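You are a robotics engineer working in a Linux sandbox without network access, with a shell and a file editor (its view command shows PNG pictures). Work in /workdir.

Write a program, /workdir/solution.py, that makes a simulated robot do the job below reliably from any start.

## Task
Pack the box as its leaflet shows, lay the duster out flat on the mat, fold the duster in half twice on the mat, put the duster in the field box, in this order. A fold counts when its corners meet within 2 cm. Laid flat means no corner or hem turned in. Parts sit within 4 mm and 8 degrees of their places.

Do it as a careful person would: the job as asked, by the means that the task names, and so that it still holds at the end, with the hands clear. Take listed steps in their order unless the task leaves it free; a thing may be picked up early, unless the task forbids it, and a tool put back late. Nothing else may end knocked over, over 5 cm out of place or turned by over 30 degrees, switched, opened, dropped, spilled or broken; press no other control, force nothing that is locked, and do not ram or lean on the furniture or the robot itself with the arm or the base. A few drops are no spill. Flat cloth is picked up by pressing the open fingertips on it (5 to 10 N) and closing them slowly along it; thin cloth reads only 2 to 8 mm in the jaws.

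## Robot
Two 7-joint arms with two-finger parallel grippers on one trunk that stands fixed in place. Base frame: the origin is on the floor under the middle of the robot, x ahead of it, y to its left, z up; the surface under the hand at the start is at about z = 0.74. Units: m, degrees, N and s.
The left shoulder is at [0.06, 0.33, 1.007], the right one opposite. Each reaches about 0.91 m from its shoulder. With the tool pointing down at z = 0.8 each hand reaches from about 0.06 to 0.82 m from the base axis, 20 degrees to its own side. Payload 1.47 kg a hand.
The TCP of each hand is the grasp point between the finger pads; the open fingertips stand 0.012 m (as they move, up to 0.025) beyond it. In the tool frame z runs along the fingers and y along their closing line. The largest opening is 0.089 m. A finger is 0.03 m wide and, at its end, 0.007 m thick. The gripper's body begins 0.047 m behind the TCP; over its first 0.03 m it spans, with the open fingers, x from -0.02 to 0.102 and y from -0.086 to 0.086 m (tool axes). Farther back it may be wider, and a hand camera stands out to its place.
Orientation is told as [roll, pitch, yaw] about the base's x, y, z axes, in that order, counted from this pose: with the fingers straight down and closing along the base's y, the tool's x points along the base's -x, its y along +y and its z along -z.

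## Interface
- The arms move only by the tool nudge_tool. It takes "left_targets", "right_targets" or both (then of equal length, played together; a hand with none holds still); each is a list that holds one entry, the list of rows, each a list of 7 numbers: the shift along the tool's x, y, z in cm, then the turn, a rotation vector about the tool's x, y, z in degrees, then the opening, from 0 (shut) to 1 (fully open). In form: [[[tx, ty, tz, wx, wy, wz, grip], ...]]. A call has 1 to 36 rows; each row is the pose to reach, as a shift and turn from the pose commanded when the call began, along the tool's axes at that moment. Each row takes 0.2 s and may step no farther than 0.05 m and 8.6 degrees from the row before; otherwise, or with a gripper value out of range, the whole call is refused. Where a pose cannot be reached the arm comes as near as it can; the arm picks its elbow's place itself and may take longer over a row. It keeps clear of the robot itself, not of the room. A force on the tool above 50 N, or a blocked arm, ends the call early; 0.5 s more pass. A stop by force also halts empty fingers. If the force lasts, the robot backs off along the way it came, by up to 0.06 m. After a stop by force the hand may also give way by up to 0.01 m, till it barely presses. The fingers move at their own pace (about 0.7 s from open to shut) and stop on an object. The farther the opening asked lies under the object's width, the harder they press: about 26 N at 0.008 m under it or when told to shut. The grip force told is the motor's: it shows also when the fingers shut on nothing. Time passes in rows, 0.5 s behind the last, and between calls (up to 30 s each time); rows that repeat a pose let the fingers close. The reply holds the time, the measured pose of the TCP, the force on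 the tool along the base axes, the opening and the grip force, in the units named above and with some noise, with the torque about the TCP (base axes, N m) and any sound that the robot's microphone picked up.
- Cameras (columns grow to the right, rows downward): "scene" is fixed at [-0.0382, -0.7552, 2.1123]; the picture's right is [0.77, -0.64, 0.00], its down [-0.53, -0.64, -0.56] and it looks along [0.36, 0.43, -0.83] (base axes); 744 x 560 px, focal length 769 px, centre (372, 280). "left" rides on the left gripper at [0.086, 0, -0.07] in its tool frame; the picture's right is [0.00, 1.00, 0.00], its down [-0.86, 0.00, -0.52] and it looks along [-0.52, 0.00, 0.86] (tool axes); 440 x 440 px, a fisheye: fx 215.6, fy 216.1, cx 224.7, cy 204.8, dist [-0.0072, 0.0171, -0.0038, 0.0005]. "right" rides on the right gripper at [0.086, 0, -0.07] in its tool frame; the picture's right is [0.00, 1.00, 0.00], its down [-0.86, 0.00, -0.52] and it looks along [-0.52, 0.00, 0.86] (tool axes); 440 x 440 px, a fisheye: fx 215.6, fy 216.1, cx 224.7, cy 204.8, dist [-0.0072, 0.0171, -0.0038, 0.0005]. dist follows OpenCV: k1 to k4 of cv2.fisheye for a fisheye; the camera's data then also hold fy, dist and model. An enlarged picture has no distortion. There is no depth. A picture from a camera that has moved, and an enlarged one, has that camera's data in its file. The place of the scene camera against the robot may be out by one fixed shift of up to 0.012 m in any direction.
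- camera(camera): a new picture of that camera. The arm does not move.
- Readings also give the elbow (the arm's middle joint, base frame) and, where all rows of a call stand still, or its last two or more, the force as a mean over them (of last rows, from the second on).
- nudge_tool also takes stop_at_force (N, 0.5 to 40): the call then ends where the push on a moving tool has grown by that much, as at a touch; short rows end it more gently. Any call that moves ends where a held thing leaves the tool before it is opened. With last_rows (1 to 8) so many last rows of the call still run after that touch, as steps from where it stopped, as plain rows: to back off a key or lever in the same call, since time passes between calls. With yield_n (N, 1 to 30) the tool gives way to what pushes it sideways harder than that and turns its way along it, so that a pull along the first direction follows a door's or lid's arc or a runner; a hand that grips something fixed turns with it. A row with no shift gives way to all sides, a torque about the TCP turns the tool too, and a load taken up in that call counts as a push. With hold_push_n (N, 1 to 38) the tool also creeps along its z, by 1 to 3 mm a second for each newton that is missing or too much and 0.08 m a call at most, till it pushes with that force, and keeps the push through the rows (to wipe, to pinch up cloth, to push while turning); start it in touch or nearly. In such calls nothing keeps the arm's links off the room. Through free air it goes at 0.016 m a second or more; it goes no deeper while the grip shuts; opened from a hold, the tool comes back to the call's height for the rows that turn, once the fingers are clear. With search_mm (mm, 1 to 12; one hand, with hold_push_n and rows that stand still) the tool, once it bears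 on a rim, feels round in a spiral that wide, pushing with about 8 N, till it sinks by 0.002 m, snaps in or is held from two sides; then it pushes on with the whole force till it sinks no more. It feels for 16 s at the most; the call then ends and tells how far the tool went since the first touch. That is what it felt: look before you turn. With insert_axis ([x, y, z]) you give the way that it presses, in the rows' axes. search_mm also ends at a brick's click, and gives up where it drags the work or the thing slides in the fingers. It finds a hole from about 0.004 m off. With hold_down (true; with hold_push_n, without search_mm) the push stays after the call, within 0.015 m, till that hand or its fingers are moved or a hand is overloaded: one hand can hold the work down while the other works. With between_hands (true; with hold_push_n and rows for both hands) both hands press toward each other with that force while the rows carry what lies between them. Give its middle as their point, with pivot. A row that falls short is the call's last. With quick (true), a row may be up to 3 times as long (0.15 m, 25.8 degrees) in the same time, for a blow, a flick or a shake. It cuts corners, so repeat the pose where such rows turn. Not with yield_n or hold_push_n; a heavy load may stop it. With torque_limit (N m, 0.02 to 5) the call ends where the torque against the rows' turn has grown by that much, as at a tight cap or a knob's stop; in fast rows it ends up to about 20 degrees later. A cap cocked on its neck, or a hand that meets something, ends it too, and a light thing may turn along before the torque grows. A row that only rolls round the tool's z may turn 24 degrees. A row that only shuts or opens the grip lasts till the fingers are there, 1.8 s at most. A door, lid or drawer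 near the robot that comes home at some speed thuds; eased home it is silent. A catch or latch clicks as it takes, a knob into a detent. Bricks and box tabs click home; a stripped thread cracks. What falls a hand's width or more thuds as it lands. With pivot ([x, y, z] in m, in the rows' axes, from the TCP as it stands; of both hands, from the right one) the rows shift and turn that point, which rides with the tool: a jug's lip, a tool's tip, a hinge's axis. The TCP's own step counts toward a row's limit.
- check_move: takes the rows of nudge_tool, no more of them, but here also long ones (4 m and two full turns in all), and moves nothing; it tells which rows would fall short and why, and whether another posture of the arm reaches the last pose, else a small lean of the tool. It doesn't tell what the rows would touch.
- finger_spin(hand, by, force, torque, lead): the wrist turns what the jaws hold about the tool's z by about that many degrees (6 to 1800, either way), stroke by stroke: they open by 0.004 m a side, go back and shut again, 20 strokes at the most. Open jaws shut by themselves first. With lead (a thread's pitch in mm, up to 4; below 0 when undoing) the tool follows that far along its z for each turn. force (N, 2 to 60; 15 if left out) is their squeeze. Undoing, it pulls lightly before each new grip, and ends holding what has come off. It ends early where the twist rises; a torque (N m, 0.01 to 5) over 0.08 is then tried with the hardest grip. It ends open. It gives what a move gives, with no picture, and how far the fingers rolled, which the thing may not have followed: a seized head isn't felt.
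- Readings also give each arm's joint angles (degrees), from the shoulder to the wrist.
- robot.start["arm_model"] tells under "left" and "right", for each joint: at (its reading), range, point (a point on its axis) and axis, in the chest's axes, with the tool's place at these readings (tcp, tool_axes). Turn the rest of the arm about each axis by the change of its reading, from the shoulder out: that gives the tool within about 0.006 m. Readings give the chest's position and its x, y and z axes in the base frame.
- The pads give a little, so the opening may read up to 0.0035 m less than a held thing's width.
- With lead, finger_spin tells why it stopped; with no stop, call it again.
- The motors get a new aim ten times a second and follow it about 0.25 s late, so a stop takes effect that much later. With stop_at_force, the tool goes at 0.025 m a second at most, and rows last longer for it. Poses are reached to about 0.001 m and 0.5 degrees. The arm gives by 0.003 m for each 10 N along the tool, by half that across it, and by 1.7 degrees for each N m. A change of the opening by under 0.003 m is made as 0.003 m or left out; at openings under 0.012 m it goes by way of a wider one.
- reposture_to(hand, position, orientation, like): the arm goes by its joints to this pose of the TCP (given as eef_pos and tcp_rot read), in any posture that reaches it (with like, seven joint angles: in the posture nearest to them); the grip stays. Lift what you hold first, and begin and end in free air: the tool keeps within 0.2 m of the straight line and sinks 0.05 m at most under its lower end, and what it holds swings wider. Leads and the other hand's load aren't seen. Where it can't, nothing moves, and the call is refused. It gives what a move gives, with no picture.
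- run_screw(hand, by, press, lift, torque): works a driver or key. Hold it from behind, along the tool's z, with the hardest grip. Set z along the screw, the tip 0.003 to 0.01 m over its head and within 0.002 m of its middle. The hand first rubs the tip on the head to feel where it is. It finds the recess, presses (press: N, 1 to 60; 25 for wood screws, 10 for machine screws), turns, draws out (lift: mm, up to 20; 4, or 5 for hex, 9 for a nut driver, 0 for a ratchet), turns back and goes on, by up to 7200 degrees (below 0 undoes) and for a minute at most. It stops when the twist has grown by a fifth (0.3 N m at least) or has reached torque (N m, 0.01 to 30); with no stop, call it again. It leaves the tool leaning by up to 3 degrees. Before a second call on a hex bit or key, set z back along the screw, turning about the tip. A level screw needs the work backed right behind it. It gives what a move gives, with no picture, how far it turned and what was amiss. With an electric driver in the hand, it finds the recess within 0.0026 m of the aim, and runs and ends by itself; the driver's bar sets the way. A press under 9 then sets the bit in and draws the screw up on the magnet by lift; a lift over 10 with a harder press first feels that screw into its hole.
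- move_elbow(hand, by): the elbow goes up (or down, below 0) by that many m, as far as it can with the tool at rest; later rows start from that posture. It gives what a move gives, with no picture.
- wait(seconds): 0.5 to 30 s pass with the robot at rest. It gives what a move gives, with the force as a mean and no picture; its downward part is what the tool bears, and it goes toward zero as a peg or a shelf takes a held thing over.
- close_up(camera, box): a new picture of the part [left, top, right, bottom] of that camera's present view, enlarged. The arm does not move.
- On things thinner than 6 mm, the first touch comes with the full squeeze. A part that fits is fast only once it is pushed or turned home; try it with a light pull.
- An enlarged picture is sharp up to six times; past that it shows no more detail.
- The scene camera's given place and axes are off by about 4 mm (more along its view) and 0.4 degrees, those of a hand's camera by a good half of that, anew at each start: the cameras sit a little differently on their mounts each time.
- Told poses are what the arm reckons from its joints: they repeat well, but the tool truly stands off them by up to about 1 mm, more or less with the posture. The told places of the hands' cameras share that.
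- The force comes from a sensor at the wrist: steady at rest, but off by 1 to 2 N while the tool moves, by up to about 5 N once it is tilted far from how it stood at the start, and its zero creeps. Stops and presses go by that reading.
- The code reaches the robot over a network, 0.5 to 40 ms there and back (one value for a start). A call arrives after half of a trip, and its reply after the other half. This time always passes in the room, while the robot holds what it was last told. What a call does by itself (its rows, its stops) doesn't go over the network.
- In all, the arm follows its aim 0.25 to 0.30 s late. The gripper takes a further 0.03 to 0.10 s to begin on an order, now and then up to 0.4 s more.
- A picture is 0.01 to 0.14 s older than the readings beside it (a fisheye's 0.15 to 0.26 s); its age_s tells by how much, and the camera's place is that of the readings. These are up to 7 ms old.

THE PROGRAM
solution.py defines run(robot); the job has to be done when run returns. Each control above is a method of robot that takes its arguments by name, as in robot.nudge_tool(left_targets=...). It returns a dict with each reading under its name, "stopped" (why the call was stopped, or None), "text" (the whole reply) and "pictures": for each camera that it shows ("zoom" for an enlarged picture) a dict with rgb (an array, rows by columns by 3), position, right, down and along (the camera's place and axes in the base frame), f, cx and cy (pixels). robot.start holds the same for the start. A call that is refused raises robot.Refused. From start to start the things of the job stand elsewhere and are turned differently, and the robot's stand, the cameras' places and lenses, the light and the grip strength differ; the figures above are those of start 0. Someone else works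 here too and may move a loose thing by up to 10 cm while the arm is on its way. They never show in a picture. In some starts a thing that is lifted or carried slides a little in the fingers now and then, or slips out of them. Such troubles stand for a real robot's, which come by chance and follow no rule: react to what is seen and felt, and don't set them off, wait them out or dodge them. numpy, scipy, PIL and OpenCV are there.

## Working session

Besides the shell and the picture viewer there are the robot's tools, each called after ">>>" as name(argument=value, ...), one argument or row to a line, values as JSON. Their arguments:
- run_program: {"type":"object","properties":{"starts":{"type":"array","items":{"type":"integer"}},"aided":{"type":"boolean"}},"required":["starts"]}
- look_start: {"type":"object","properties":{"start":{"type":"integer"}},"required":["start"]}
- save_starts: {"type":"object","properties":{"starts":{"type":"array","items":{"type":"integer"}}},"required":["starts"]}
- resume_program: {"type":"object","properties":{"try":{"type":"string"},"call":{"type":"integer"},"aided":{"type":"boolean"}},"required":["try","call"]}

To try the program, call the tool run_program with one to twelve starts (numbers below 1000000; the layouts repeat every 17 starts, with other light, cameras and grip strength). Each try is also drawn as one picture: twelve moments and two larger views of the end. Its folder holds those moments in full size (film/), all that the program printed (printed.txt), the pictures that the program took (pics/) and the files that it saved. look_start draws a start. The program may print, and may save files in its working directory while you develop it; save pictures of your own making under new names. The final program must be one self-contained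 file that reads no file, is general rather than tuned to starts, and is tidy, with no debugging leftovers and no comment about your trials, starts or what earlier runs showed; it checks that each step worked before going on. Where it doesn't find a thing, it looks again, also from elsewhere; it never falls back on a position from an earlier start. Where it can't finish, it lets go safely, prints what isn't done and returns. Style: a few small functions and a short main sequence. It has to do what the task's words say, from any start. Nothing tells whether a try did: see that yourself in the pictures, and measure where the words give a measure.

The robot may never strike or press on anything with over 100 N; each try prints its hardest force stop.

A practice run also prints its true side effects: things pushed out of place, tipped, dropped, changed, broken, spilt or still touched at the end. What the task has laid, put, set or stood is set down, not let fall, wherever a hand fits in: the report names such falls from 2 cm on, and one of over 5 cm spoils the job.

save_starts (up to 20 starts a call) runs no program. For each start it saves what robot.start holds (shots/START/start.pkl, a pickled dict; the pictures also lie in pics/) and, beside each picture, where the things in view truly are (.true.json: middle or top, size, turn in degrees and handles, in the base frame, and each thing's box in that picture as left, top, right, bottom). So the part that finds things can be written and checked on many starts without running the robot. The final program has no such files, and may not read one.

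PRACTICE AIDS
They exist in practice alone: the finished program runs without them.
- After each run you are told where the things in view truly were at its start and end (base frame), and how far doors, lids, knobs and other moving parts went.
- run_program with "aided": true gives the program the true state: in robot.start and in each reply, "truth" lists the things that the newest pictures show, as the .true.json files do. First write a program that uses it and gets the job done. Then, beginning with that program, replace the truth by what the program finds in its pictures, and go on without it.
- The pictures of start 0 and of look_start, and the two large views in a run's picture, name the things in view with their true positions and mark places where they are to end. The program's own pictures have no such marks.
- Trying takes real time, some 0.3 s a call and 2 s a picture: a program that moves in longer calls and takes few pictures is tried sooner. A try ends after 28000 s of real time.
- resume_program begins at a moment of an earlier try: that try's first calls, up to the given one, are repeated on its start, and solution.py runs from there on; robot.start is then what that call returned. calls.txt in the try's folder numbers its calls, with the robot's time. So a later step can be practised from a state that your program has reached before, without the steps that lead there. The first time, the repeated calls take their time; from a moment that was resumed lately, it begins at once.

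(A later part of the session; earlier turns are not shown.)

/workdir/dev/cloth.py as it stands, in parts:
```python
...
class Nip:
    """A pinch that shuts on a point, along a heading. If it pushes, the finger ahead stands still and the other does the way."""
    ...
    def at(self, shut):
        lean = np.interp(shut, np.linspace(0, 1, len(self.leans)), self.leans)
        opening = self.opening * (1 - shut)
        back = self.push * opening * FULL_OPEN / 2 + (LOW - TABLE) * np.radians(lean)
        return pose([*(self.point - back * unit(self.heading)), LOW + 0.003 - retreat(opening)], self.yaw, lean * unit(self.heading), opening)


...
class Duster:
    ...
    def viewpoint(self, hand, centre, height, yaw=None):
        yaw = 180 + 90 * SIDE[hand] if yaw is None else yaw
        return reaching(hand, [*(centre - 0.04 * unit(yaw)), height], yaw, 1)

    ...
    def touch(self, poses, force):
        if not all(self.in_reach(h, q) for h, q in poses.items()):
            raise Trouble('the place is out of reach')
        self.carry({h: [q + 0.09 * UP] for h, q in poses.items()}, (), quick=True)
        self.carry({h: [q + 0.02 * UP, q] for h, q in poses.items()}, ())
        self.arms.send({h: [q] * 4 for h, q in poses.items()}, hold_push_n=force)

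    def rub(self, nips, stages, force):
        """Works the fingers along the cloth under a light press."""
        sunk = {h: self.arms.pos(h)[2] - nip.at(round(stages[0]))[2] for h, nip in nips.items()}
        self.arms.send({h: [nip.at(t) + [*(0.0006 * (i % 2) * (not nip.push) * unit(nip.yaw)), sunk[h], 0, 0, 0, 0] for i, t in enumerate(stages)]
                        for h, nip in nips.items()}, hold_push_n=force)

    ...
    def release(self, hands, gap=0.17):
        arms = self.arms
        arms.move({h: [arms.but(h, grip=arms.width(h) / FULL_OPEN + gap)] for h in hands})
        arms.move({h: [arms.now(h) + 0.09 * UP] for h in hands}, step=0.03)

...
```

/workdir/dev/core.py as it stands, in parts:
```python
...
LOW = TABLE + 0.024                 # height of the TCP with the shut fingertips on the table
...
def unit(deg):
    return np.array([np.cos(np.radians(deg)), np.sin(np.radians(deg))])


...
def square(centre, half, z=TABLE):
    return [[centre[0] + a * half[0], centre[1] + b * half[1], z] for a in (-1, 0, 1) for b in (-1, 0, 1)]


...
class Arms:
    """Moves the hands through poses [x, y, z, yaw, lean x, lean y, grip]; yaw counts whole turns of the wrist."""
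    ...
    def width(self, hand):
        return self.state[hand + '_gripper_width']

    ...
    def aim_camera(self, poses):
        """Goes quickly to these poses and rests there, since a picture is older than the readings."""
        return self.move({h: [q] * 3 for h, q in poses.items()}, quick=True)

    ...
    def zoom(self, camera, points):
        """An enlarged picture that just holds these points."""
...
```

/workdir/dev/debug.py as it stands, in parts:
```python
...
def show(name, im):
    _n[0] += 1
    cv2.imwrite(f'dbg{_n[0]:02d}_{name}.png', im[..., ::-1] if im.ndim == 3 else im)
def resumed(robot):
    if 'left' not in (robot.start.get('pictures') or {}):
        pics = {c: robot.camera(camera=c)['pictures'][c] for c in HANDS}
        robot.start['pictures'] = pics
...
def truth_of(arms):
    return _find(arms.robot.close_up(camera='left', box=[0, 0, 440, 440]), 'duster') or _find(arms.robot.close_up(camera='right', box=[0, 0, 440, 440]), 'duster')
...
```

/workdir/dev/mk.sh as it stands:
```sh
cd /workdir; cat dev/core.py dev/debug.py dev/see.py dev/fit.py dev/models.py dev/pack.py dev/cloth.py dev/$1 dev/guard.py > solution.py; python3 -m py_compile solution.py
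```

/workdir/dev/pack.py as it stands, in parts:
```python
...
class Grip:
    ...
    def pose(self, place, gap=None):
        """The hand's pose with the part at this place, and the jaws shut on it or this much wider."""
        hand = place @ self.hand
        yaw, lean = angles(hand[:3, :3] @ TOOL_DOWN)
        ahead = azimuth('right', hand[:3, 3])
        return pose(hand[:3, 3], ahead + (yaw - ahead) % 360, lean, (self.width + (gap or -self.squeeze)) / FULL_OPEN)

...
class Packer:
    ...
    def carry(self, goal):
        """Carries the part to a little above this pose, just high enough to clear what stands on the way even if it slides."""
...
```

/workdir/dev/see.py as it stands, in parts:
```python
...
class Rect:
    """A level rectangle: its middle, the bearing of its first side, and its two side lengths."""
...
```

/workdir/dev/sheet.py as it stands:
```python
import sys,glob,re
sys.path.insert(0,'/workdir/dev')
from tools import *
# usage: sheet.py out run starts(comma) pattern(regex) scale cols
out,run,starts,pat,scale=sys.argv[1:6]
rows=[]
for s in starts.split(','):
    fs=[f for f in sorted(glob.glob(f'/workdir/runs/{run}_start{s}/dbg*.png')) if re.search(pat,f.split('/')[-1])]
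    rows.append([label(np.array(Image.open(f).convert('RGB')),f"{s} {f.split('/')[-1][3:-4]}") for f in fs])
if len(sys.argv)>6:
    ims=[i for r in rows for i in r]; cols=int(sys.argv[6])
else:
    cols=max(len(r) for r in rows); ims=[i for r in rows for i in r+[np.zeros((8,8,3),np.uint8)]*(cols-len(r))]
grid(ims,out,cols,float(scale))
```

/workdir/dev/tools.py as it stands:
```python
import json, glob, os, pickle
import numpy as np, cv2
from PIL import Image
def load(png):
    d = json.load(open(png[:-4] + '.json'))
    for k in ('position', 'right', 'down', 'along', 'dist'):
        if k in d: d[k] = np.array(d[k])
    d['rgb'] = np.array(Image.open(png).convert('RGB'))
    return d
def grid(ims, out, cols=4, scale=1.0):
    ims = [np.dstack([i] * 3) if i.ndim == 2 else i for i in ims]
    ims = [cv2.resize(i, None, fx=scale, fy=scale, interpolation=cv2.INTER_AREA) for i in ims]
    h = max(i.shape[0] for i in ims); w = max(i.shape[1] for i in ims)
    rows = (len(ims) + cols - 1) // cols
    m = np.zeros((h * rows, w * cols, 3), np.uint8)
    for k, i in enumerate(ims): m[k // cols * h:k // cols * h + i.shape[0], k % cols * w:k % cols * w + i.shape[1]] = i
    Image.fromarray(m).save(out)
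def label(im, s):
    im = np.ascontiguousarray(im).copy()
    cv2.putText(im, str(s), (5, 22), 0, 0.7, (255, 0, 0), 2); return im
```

View /workdir/start0/pics/000_scene.png

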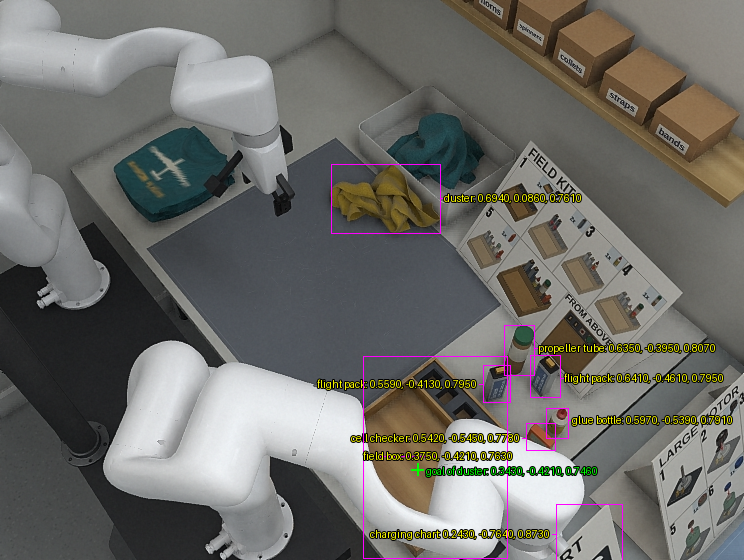

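```bash
cd /workdir && ls runs/054_start4 runs/029_start6; grep -E '^(STAGE|corners|MEASURE|SIDE|TRIAL)' runs/054_start4/log.txt | cut -c1-260; python3 dev/sheet.py tmp/m.png 054 4 '.' 0.7 3; tail -5 runs/054_start4/calls.txt | cut -c1-150
```

```text
runs/029_start6:
calls.txt
dbg01_None.png
dbg02_heap.png
dbg03_trail.png
dbg04_trail.png
dbg05_W.png
dbg06_unfurled.png
dbg07_hold.png
dbg08_redrawn.png
dbg09_ironed.png
dbg10_measure.png
dbg11_measure.png
dbg12_measure.png
dbg13_end.png
film
film.png
log.txt
pics
printed.txt
solution.py

runs/054_start4:
calls.txt
dbg01_measure.png
dbg02_in.png
dbg03_pinched.png
dbg04_hang.png
dbg05_down.png
dbg06_measure.png
film
film.png
log.txt
pics
printed.txt
solution.py
MEASURE [0.442 0.071] [0.417 0.157] 20.3 stray 0.0034
STAGE fold 163 s [0.417 0.157] d [5, 9] top 0.752 open 0.51
corners fold [[0.665, 0.075, 0.742], [0.662, 0.071, 0.745], [0.273, -0.073, 0.745], [0.278, -0.066, 0.741]]
TRIAL [ 0.47  -0.004] [0.415 0.144] [ 0.001 -0.081] [0.001 0.077]
SIDE in {'left': 0.0448, 'right': 0.0448} [[0.665, 0.075, 0.743], [0.66, 0.069, 0.747], [0.275, -0.073, 0.746], [0.278, -0.066, 0.741]]
SIDE pinched {'left': 0.0076, 'right': 0.0032} [[0.649, 0.07, 0.744], [0.644, 0.065, 0.747], [0.291, -0.065, 0.746], [0.293, -0.059, 0.741]]
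SIDE hang {'left': 0.002, 'right': 0.0027} [[0.589, 0.037, 0.741], [0.607, 0.059, 0.747], [0.56, 0.045, 0.745], [0.582, 0.045, 0.745]]
SIDE down {'left': 0.002, 'right': 0.0027} [[0.52, 0.016, 0.749], [0.517, 0.03, 0.749], [0.504, 0.026, 0.741], [0.51, 0.023, 0.744]]
MEASURE [0.394 0.052] [0.211 0.16 ] 21.8 stray 0.005
STAGE fold 196 s [0.211 0.16 ] d [7, 10, 13, 14, 15, 20] top 0.765 open 0.26
corners fold [[0.52, 0.016, 0.749], [0.517, 0.03, 0.749], [0.504, 0.026, 0.741], [0.51, 0.024, 0.744]]
112 193.0 s close_up
113 195.4 s nudge_tool
114 196.3 s nudge_tool
115 196.3 s close_up
116 196.5 s close_up
```

View /workdir/tmp/m.png

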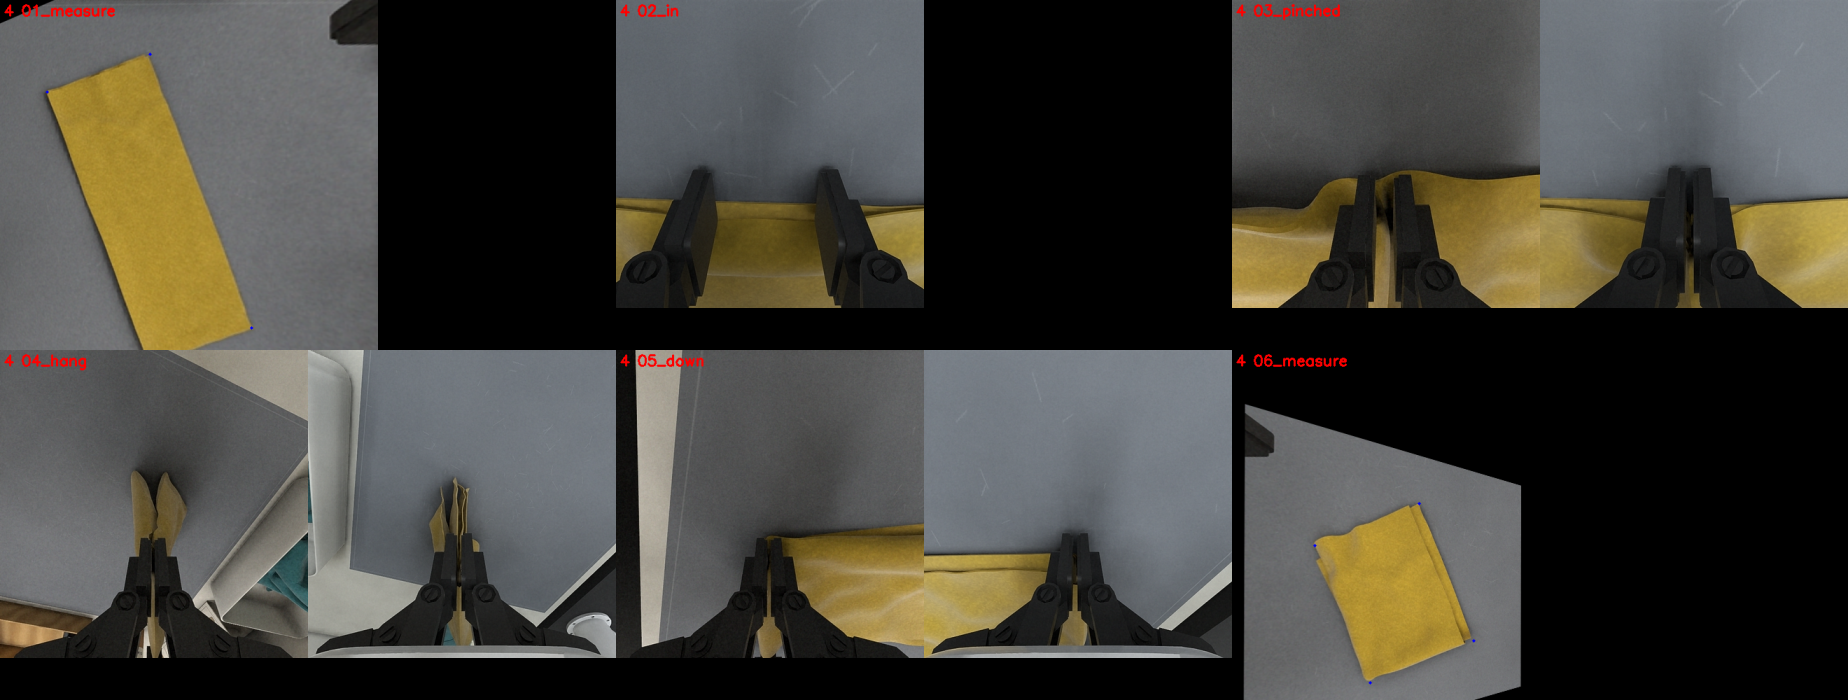

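```bash
cd /workdir && cat > dev/x25.py <<'EOF'

CAP = 999
def spread(arms, name):
    T = truth_of(arms)
    C = np.array(T[0]['own_corners']); D = np.linalg.norm(C[:, None] - C, axis=2) * 1000
    print(name, round(arms.state['time_s']), 'w', arms.width('right'), 'd', sorted(int(v) for v in D[np.triu_indices(4, 1)]), 'top', T[0]['top_z'], (C * 1000).astype(int).tolist())
def peek(arms, name, p, r=0.06):
    a = arms.zoom('left', [[p[0] + i * r, p[1] + j * r, p[2] + k * r] for i in (-1, 1) for j in (-1, 1) for k in (-0.6, 0.6)])['rgb']
    show(name, a)
def trial(robot, leans, depth, opening, force, stow=True):
    resumed(robot)
    arms = Arms(robot)
    d = Duster(arms, [0.482, 0.024])
    rect, along, bay = Rect(0.394, 0.052, 21.8, 0.211, 0.16), 21.8, np.array([0.3435, 0.024 - 0.445])
    edge = rect.at(-1, 0) + 0.004 * unit(along)
    arms.aim_camera({'left': pose([*(edge + 0.24 * unit(along + 90)), 0.86], 270 + along, 20 * unit(along - 90), 1)})
    nip = Nip(edge + depth * unit(along), along, 90, opening, True, leans)
    d.touch({'right': nip.at(0)}, force)
    peek(arms, 'touch', [*edge, 0.76])
    d.rub({'right': nip}, np.r_[np.linspace(0.1, 1, 10), 1], force)
    peek(arms, 'shut', [*edge, 0.76])
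    spread(arms, 'pinched')
    yaw = nip.yaw
    top = rect.centre + 0.05 * unit(along)
    d.carry({'right': [pose([*(nip.point + 0.01 * unit(along)), LOW + 0.06], yaw), pose([*top, LOW + 0.21], yaw), pose([*top, LOW + 0.25], yaw)]}, ['right'], step=0.028)
    arms.aim_camera({'left': pose([*(top + 0.3 * unit(along + 90)), 0.9], 270 + along, 45 * unit(along - 90), 1)})
    peek(arms, 'hang', [*top, 0.89], 0.13)
    spread(arms, 'hang')
    if not stow:
        return
    over = lambda y, z, lean=0: pose([bay[0], bay[1] + y, z], 180, (lean, 0))
    d.carry({'right': [over(0.25, LOW + 0.22), over(0.12, LOW + 0.21), over(0.03, LOW + 0.175), over(-0.03, LOW + 0.12, 5), over(-0.088, LOW + 0.02, 10)]}, ['right'], step=0.025)
    spread(arms, 'down')
    d.release(['right'])
    arms.aim_camera({'right': d.viewpoint('right', np.array(bay), 1.0, 90)})
    show('end', arms.zoom('right', square(bay, (0.14, 0.16)))['rgb'])
    spread(arms, 'end')
def run(robot):
    trial(robot, (6, 8, 12, 20), 0.026, 0.5, 8)
EOF
sh dev/mk.sh x25.py
```

```text
(no output)
```

>>> resume_program(
  try="054_start4",
  call=116,
  aided=true,
)

```text
start 4: the program ran to its end; ended at 208 s after 7 calls; force stops 0; side effects: pressed on wallx- with the arm or base; picture: runs/063_start4/film.png
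truly, at the start (base frame, m): flight pack middle [0.573, -0.399, 0.795], turned -76.0 degrees; flight pack middle [0.629, -0.392, 0.795], turned -90.0 degrees; glue bottle middle [0.649, -0.498, 0.791], turned 60.0 degrees; propeller tube middle [0.657, -0.307, 0.807], turned -171.0 degrees; cell checker middle [0.582, -0.488, 0.778], turned 131.0 degrees; duster middle [0.688, 0.021, 0.763], its own corners [[0.624, 0.107, 0.741], [0.597, 0.017, 0.748], [0.799, -0.068, 0.741], [0.64, 0.078, 0.784]], 18% lying open; mat top [0.482, 0.024, 0.74], turned -90.0 degrees; field box top [0.343, -0.421, 0.746], turned -90.0 degrees; field box middle [0.375, -0.421, 0.763], turned -90.0 degrees; field box leaflet middle [0.861, -0.318, 0.873], turned -95.0 degrees; teal t-shirt middle [0.881, 0.114, 0.779], its own corners (two of the hem, then the upper outer ends) [[0.8, 0.119, 0.746], [0.876, 0.137, 0.745], [0.897, 0.015, 0.745], [0.82, 0.187, 0.747]], the middle of its top edge [0.973, 0.061, 0.746], 17% lying open; laundry tub middle [0.872, 0.104, 0.782], turned -90.0 degrees; folded teal t-shirt middle [0.378, 0.461, 0.771], turned -89.0 degrees; folded teal t-shirt middle [0.376, 0.453, 0.75], turned -91.0 degrees
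truly, at the end (base frame, m): flight pack middle [0.573, -0.399, 0.795], turned -76.0 degrees; flight pack middle [0.629, -0.392, 0.795], turned -90.0 degrees; glue bottle middle [0.649, -0.498, 0.791], turned 60.0 degrees; propeller tube middle [0.657, -0.307, 0.807], turned -171.0 degrees; cell checker middle [0.582, -0.488, 0.778], turned 131.0 degrees; duster middle [0.393, 0.053, 0.745], its own corners [[0.52, 0.016, 0.749], [0.517, 0.03, 0.749], [0.504, 0.026, 0.741], [0.51, 0.024, 0.744]], 26% lying open; mat top [0.482, 0.024, 0.74], turned -90.0 degrees; folded teal t-shirt middle [0.378, 0.461, 0.771], turned -89.0 degrees; folded teal t-shirt middle [0.376, 0.453, 0.75], turned -91.0 degrees; field box middle [0.375, -0.421, 0.763], turned -90.0 degrees
EXC <run_path>.Trouble: a hand was stopped on its way
```

```bash
cd /workdir && cut -c1-420 runs/063_start4/log.txt | head -30; cat runs/063_start4/printed.txt | head; grep -l "wallx" runs/*/printed.txt 2>/dev/null | head
```

```text
ELBOW left [0.1261, 0.3389, 1.2969] 197.8
  [790s sim 200.8] 8 rows l [0.2633, 0.1768, 0.9014] [11.9, -8.3, -124.2] F [0.0, 0.0, 0.3] w 0.0888 e [-0.06, 0.52, 1.2] q7 102 | r [0.4198, -0.3562, 1.0205] [0.3, 0.2, -179.7] F [-0.1, -0.3, 0.4] w 0.0888 e [0.07, -0.57, 1.18] q7 39
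  [794s sim 203.0] 5 rows l [0.2427, 0.2004, 0.8889] [9.9, -16.3, -99.4] F [-0.1, -0.1, -0.5] w 0.0888 e [-0.11, 0.55, 1.11] q7 126 | r [0.4202, -0.359, 1.0189] [0.2, 0.1, -179.7] F [-0.1, -0.2, 0.4] w 0.0888 e [0.07, -0.57, 1.18] q7 39
  NOTE ['left hand out of reach, approached as far as the arm can: row 3 (row 3: joint 2, 4 at its end (1 is at the shoulder); short by 0.025 m and 15.0 degree', 'the left forearm leant on something, up to 118 N', 'hardest press of base, trunk or arm so far: 114 N', 'stopped in row 3 (left hand): the arm was blocked; the commanded pose is now the measured one']
short {'left': (array([  0.243,   0.2  ,   0.889, 262.021,   7.264, -17.558,   1.   ]), array([  0.211,   0.237,   0.86 , 291.8  ,   7.427, -18.57 ,   1.   ]))}
ELBOW right [0.0672, -0.574, 1.1769] 205.3
  [804s sim 208.2] 5 rows l [0.2408, 0.203, 0.8846] [9.3, -15.7, -98.9] F [-0.3, 1.2, -0.8] w 0.0888 e [-0.11, 0.55, 1.11] q7 127 | r [0.3169, -0.0307, 0.8759] [-4.8, 1.2, 119.6] F [1.1, -3.7, 2.7] w 0.0448 e [0.12, -0.37, 1.3] q7 129
  NOTE ['the left forearm leant on something, up to 74 N', 'hardest press of base, trunk or arm so far: 114 N', 'stopped in row 5 (left hand): the arm was blocked (forearm on something outside); the commanded pose is now the measured one']
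short {'right': (array([  0.317,  -0.031,   0.876, 119.65 ,   4.765,   1.33 ,   0.5  ]), array([  0.301,   0.015,   0.855, 111.8  ,   5.571,   2.228,   0.5  ]))}
Traceback (most recent call last):
  File "solution.py", line 1750, in run
    _run(robot)
    ~~~~^^^^^^^
  File "solution.py", line 1744, in run
    trial(robot, (6, 8, 12, 20), 0.026, 0.5, 8)
    ~~~~~^^^^^^^^^^^^^^^^^^^^^^^^^^^^^^^^^^^^^^
  File "solution.py", line 1723, in trial
    d.touch({'right': nip.at(0)}, force)
    ~~~~~~~^^^^^^^^^^^^^^^^^^^^^^^^^^^^^
  File "solution.py", line 1381, in touch
    self.carry({h: [q + 0.09 * UP] for h, q in poses.items()}, (), quick=True)
    ~~~~~~~~~~^^^^^^^^^^^^^^^^^^^^^^^^^^^^^^^^^^^^^^^^^^^^^^^^^^^^^^^^^^^^^^^^
  File "solution.py", line 1373, in carry
    raise Trouble('a hand was stopped on its way')
<run_path>.Trouble: a hand was stopped on its way

EXC <run_path>.Trouble: a hand was stopped on its way
```

View /workdir/runs/063_start4/film.png

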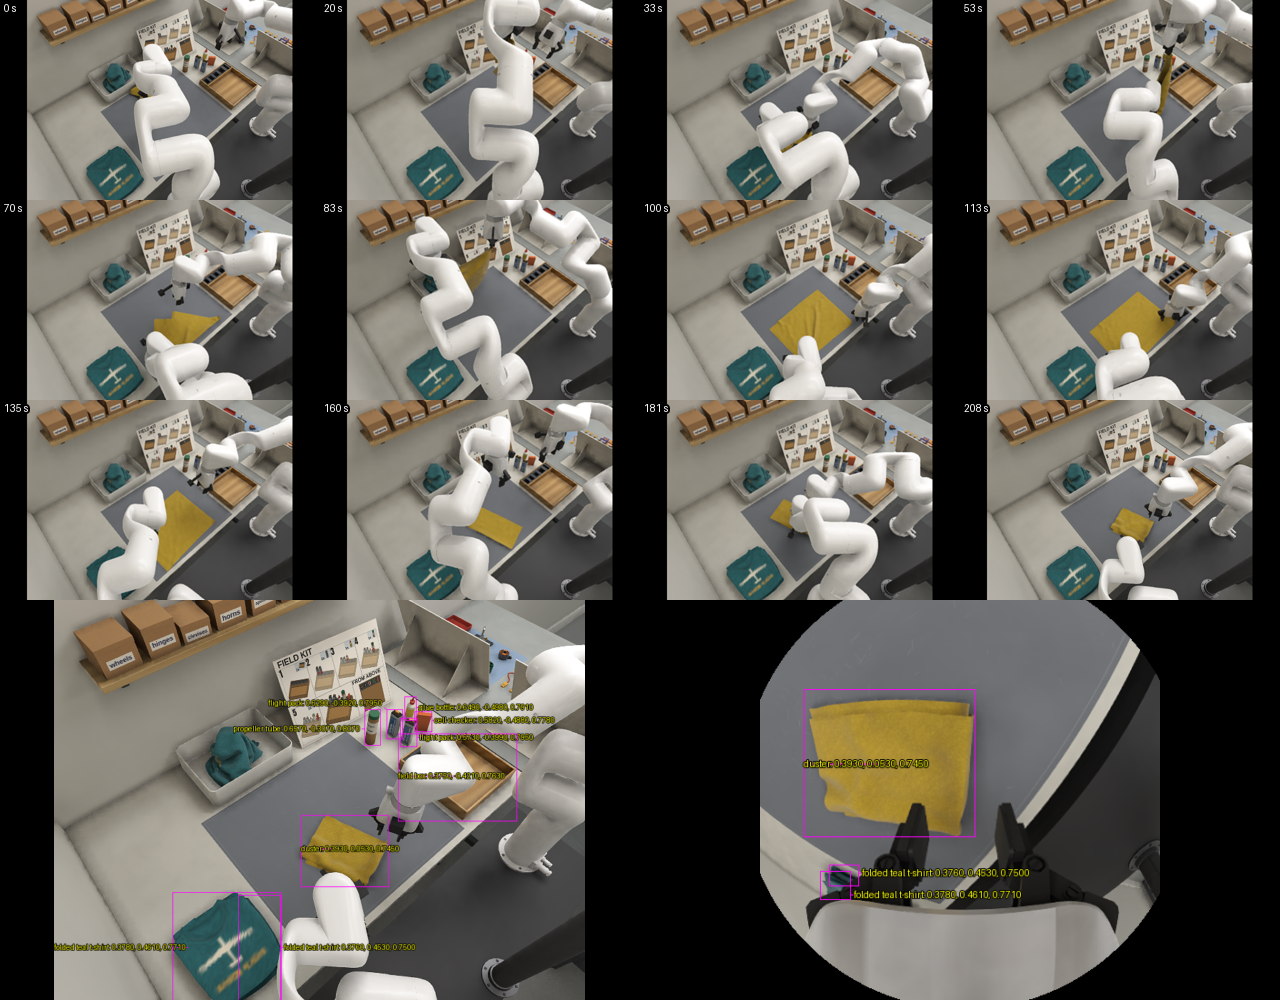

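```bash
cd /workdir && python3 - <<'EOF'
s=open('dev/x25.py').read()
s=s.replace("arms.aim_camera({'left': pose([*(edge + 0.24 * unit(along + 90)), 0.86], 270 + along, 20 * unit(along - 90), 1)})","arms.aim_camera({'left': pose([0.4, 0.2, 0.86], 240, 18 * unit(240), 1)})")
s=s.replace("arms.aim_camera({'left': pose([*(top + 0.3 * unit(along + 90)), 0.9], 270 + along, 45 * unit(along - 90), 1)})","arms.aim_camera({'left': pose([0.5, 0.33, 0.92], 260, 28 * unit(260), 1)})")
open('dev/x25.py','w').write(s)
EOF
sh dev/mk.sh x25.py
```

```text
(no output)
```

>>> resume_program(
  try="054_start4",
  call=116,
  aided=true,
)

```text
start 4: the program ran to its end; ended at 227 s after 23 calls; force stops 0; side effects: none; picture: runs/064_start4/film.png
truly, at the start (base frame, m): flight pack middle [0.573, -0.399, 0.795], turned -76.0 degrees; flight pack middle [0.629, -0.392, 0.795], turned -90.0 degrees; glue bottle middle [0.649, -0.498, 0.791], turned 60.0 degrees; propeller tube middle [0.657, -0.307, 0.807], turned -171.0 degrees; cell checker middle [0.582, -0.488, 0.778], turned 131.0 degrees; duster middle [0.688, 0.021, 0.763], its own corners [[0.624, 0.107, 0.741], [0.597, 0.017, 0.748], [0.799, -0.068, 0.741], [0.64, 0.078, 0.784]], 18% lying open; mat top [0.482, 0.024, 0.74], turned -90.0 degrees; field box top [0.343, -0.421, 0.746], turned -90.0 degrees; field box middle [0.375, -0.421, 0.763], turned -90.0 degrees; field box leaflet middle [0.861, -0.318, 0.873], turned -95.0 degrees; teal t-shirt middle [0.881, 0.114, 0.779], its own corners (two of the hem, then the upper outer ends) [[0.8, 0.119, 0.746], [0.876, 0.137, 0.745], [0.897, 0.015, 0.745], [0.82, 0.187, 0.747]], the middle of its top edge [0.973, 0.061, 0.746], 17% lying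 open; laundry tub middle [0.872, 0.104, 0.782], turned -90.0 degrees; folded teal t-shirt middle [0.378, 0.461, 0.771], turned -89.0 degrees; folded teal t-shirt middle [0.376, 0.453, 0.75], turned -91.0 degrees
truly, at the end (base frame, m): flight pack middle [0.573, -0.399, 0.795], turned -76.0 degrees; flight pack middle [0.629, -0.392, 0.795], turned -90.0 degrees; glue bottle middle [0.649, -0.498, 0.791], turned 60.0 degrees; propeller tube middle [0.657, -0.307, 0.807], turned -171.0 degrees; cell checker middle [0.582, -0.488, 0.778], turned 131.0 degrees; duster middle [0.35, -0.432, 0.75], its own corners [[0.422, -0.326, 0.756], [0.413, -0.329, 0.755], [0.427, -0.337, 0.747], [0.423, -0.332, 0.756]], 26% lying open; mat top [0.482, 0.024, 0.74], turned -90.0 degrees; field box top [0.343, -0.421, 0.746], turned -90.0 degrees; folded teal t-shirt middle [0.378, 0.461, 0.771], turned -89.0 degrees; folded teal t-shirt middle [0.376, 0.453, 0.75], turned -91.0 degrees; field box middle [0.375, -0.421, 0.763], turned -90.0 degrees; charging chart middle [0.243, -0.764, 0.873], turned 0.0 degrees
pinched 210 w 0.0076 d [5, 7, 10, 12, 13, 20] top 0.762 [[520, 17, 750], [514, 25, 748], [504, 26, 741], [510, 24, 744]]
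hang 215 w 0.004 d [4, 12, 13, 19, 23, 29] top 1.002 [[471, 8, 788], [472, 20, 794], [451, -1, 795], [468, 8, 791]]
down 222 w 0.0036 d [6, 9, 10, 11, 15, 18] top 0.786 [[422, -326, 756], [413, -329, 755], [427, -337, 747], [424, -332, 756]]
end 227 w 0.0888 d [6, 9, 10, 11, 15, 18] top 0.764 [[422, -326, 756], [413, -329, 755], [427, -337, 747], [423, -332, 756]]
```

```bash
cd /workdir; python3 dev/sheet.py tmp/m.png 064 4 '.' 0.9 4; grep NOTE runs/064_start4/log.txt | cut -c1-200
```

```text
(no output)
```

View /workdir/tmp/m.png

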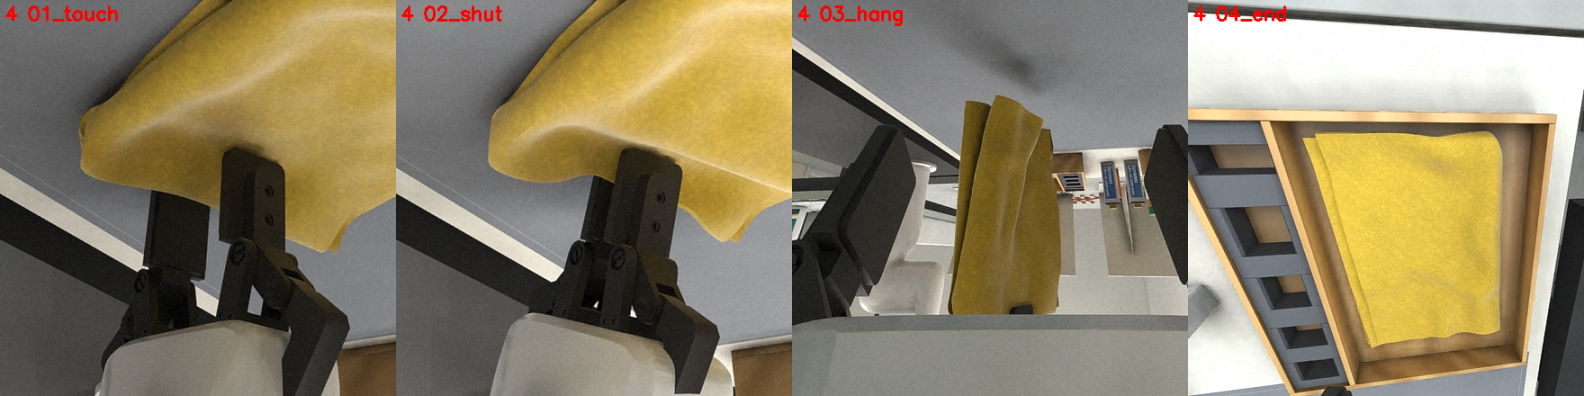

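```bash
cd /workdir && grep -nE "^(SLOTS|BOX|FOAM|BAY|RIM|HOLES|TUBE|PACK|GLUE|CHECKER)" dev/models.py | cut -c1-220; grep -h -A1 'NOTE' runs/029_start*/log.txt | grep NOTE | cut -c1-170 | sort | uniq -c | sort -rn | head -20; sed -n '/^def colour_gains/,/^def /p' dev/*.py | head -20; grep -n "^def \|^class " dev/fit.py dev/models.py | cut -c1-140
```

```text
42:PACK_LABELS, PACK_BODY = [stand(0, 0.026, 0.008, 0.089, 'blue', x=x) for x in (-0.012, 0.012)], [stand(0.0232, 0.0332, 0, 0.1, 'grey')]
43:PACK = Kind('flight pack', (0.024, 0.034, 0.111), 0.104, 0.078, [stand(0.0085, 0.016, 0.103, 0.1105, 'amber'), stand(0.0222, 0.0322, 0.098, 0.1025, 'black')],
45:GLUE = Kind('glue bottle', (0.03, 0.03, 0.102), 0.065, 0.044, [
48:TUBE = Kind('propeller tube', (0.036, 0.036, 0.135), 0.135, 0.105, [
51:CHECKER = Kind('cell checker', (0.016, 0.048, 0.076), 0.076, 0.05, [stand(0.0152, 0.0472, 0, 0.0756, 'orange')], [stand(0, 0.036, 0.042, 0.067, 'dull', x=-0.008)])
59:SLOTS = [(PACK, 0.0982), (PACK, 0.0541), (GLUE, 0.005), (TUBE, -0.0492), (CHECKER, -0.0993)]
60:BOX, FOAM_X, FOAM_TOP, BOX_FLOOR, BAY_X = np.array([0.272, 0.256, 0.046]), 0.1016, 0.04, 0.006, -0.0315
61:RIM = [(ring(*BOX), 'wood')]
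62:FOAM = [(ring(0.0572, 0.244, BOX[2], centre=(FOAM_X, 0)), 'dark')]
63:HOLES = [(ring(kind.size[1] + 0.002, kind.size[0] + 0.002, FOAM_TOP, centre=(FOAM_X, y)), None) for kind, y in SLOTS]
     21   NOTE ['stops so far: 1']
      7   NOTE ['stops so far: 2']
      4   NOTE ["stopped in row 11 (left hand): the force on the tool changed by as much as was asked; the commanded pose now lies on the row's line, as far along as t"]
      2   NOTE ["stopped in row 9 (right hand): the force on the tool changed by as much as was asked; the commanded pose now lies on the row's line, as far along as t"]
      2   NOTE ["stopped in row 8 (left hand): the force on the tool changed by as much as was asked; the commanded pose now lies on the row's line, as far along as th"]
      2   NOTE ["stopped in row 6 (left hand): the force on the tool changed by as much as was asked; the commanded pose now lies on the row's line, as far along as th"]
      2   NOTE ["stopped in row 5 (right hand): the force on the tool changed by as much as was asked; the commanded pose now lies on the row's line, as far along as t"]
      2   NOTE ["stopped in row 18 (right hand): the force on the tool changed by as much as was asked; the commanded pose now lies on the row's line, as far along as "]
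      2   NOTE ["stopped in row 11 (right hand): the force on the tool changed by as much as was asked; the commanded pose now lies on the row's line, as far along as "]
      1   NOTE ['stops so far: 2', "stopped in row 4 (left hand): the arm was blocked (arm near the robot's body); the commanded pose is now the measured one"]
      1   NOTE ['stops so far: 1, the hardest at 50 N', 'stopped in row 2 (left hand): the force on the tool passed its limit at 50 N (the readings are from after the stop); the 
      1   NOTE ['stops so far: 1', "stopped in row 5 (right hand): the arm was blocked (arm near the robot's body); the commanded pose is now the measured one"]
      1   NOTE ["stopped in row 7 (right hand): the force on the tool changed by as much as was asked; the commanded pose now lies on the row's line, as far along as t"]
      1   NOTE ["stopped in row 7 (left hand): the force on the tool changed by as much as was asked; the commanded pose now lies on the row's line, as far along as th"]
      1   NOTE ["stopped in row 6 (right hand): the force on the tool changed by as much as was asked; the commanded pose now lies on the row's line, as far along as t"]
      1   NOTE ["stopped in row 5 (left hand): the force on the tool changed by as much as was asked; the commanded pose now lies on the row's line, as far along as th"]
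      1   NOTE ["stopped in row 18 (left hand): the force on the tool changed by as much as was asked; the commanded pose now lies on the row's line, as far along as t"]
      1   NOTE ["stopped in row 16 (right hand): the force on the tool changed by as much as was asked; the commanded pose now lies on the row's line, as far along as "]
      1   NOTE ["stopped in row 16 (left hand): the force on the tool changed by as much as was asked; the commanded pose now lies on the row's line, as far along as t"]
      1   NOTE ["stopped in row 15 (left hand): the force on the tool changed by as much as was asked; the commanded pose now lies on the row's line, as far along as t"]
def colour_gains(pic):
    """The factors that take the camera's colour cast out, by the pale table in a picture."""
    least = pic['rgb'].min(2)
    white = np.median(pic['rgb'][(least >= np.percentile(least, 70)) & (least <= np.percentile(least, 95))], 0)
    return np.float32(white.mean() / white)


def support(pic, outlines):
dev/fit.py:11:def likeness(pic, colour):
dev/fit.py:31:def colour_gains(pic):
dev/fit.py:38:def support(pic, outlines):
dev/fit.py:52:def frame(x, y, yaw, z=TABLE):
dev/fit.py:57:def moved(place, shift, turn=(0, 0, 0)):
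dev/fit.py:64:def put(place, points):
dev/fit.py:68:def ring(a, b, z, round_=False, centre=(0, 0)):
dev/fit.py:74:def prism(a, b, low, high, round_=False):
dev/fit.py:78:def beads(corners, spacing=0.004):
dev/fit.py:83:def contour(pic, place, corners, spacing):
dev/fit.py:94:def edges(pic, place, solid, reach, spacing):
dev/fit.py:117:def fit_edges(pics, stages, arrange, sigmas, spacing):
dev/fit.py:141:def remounted(pic, error):
dev/models.py:3:def stand(a, b, low, high, colour, round_=False, x=0.0):
dev/models.py:8:class Kind:
dev/models.py:66:def resemblance(pic, kind, place, sunk=0.0):
dev/models.py:85:def evidence(pics, kind, place):
dev/models.py:91:def on_level(pic, pixel, z):
dev/models.py:97:def refine(pic, kind, place):
dev/models.py:105:def upright(place):
dev/models.py:109:def turned_about(place, point, turn):
dev/models.py:114:def levelled(kind, place):
dev/models.py:121:def guesses(pic, kind, rests, mark, known=()):
dev/models.py:140:def best_twin(pics, kind, place):
dev/models.py:144:def find_standing(pic, kind, allowed):
dev/models.py:151:def find_fallen(pic, kind, allowed, known):
dev/models.py:159:def varied(kind, place, numbers):
dev/models.py:164:def settle(pics, kind, place):
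dev/models.py:173:def find_in_space(pics, kind, allowed, known):
dev/models.py:183:def level_view(pic, plan, image):
dev/models.py:192:def fit_box(pics, box, stages, calibrate=False):
dev/models.py:200:def find_box(pic, centre):
dev/models.py:211:def find_mat(pic, centre):
dev/models.py:220:def fit_held(pic, kind, place):
```

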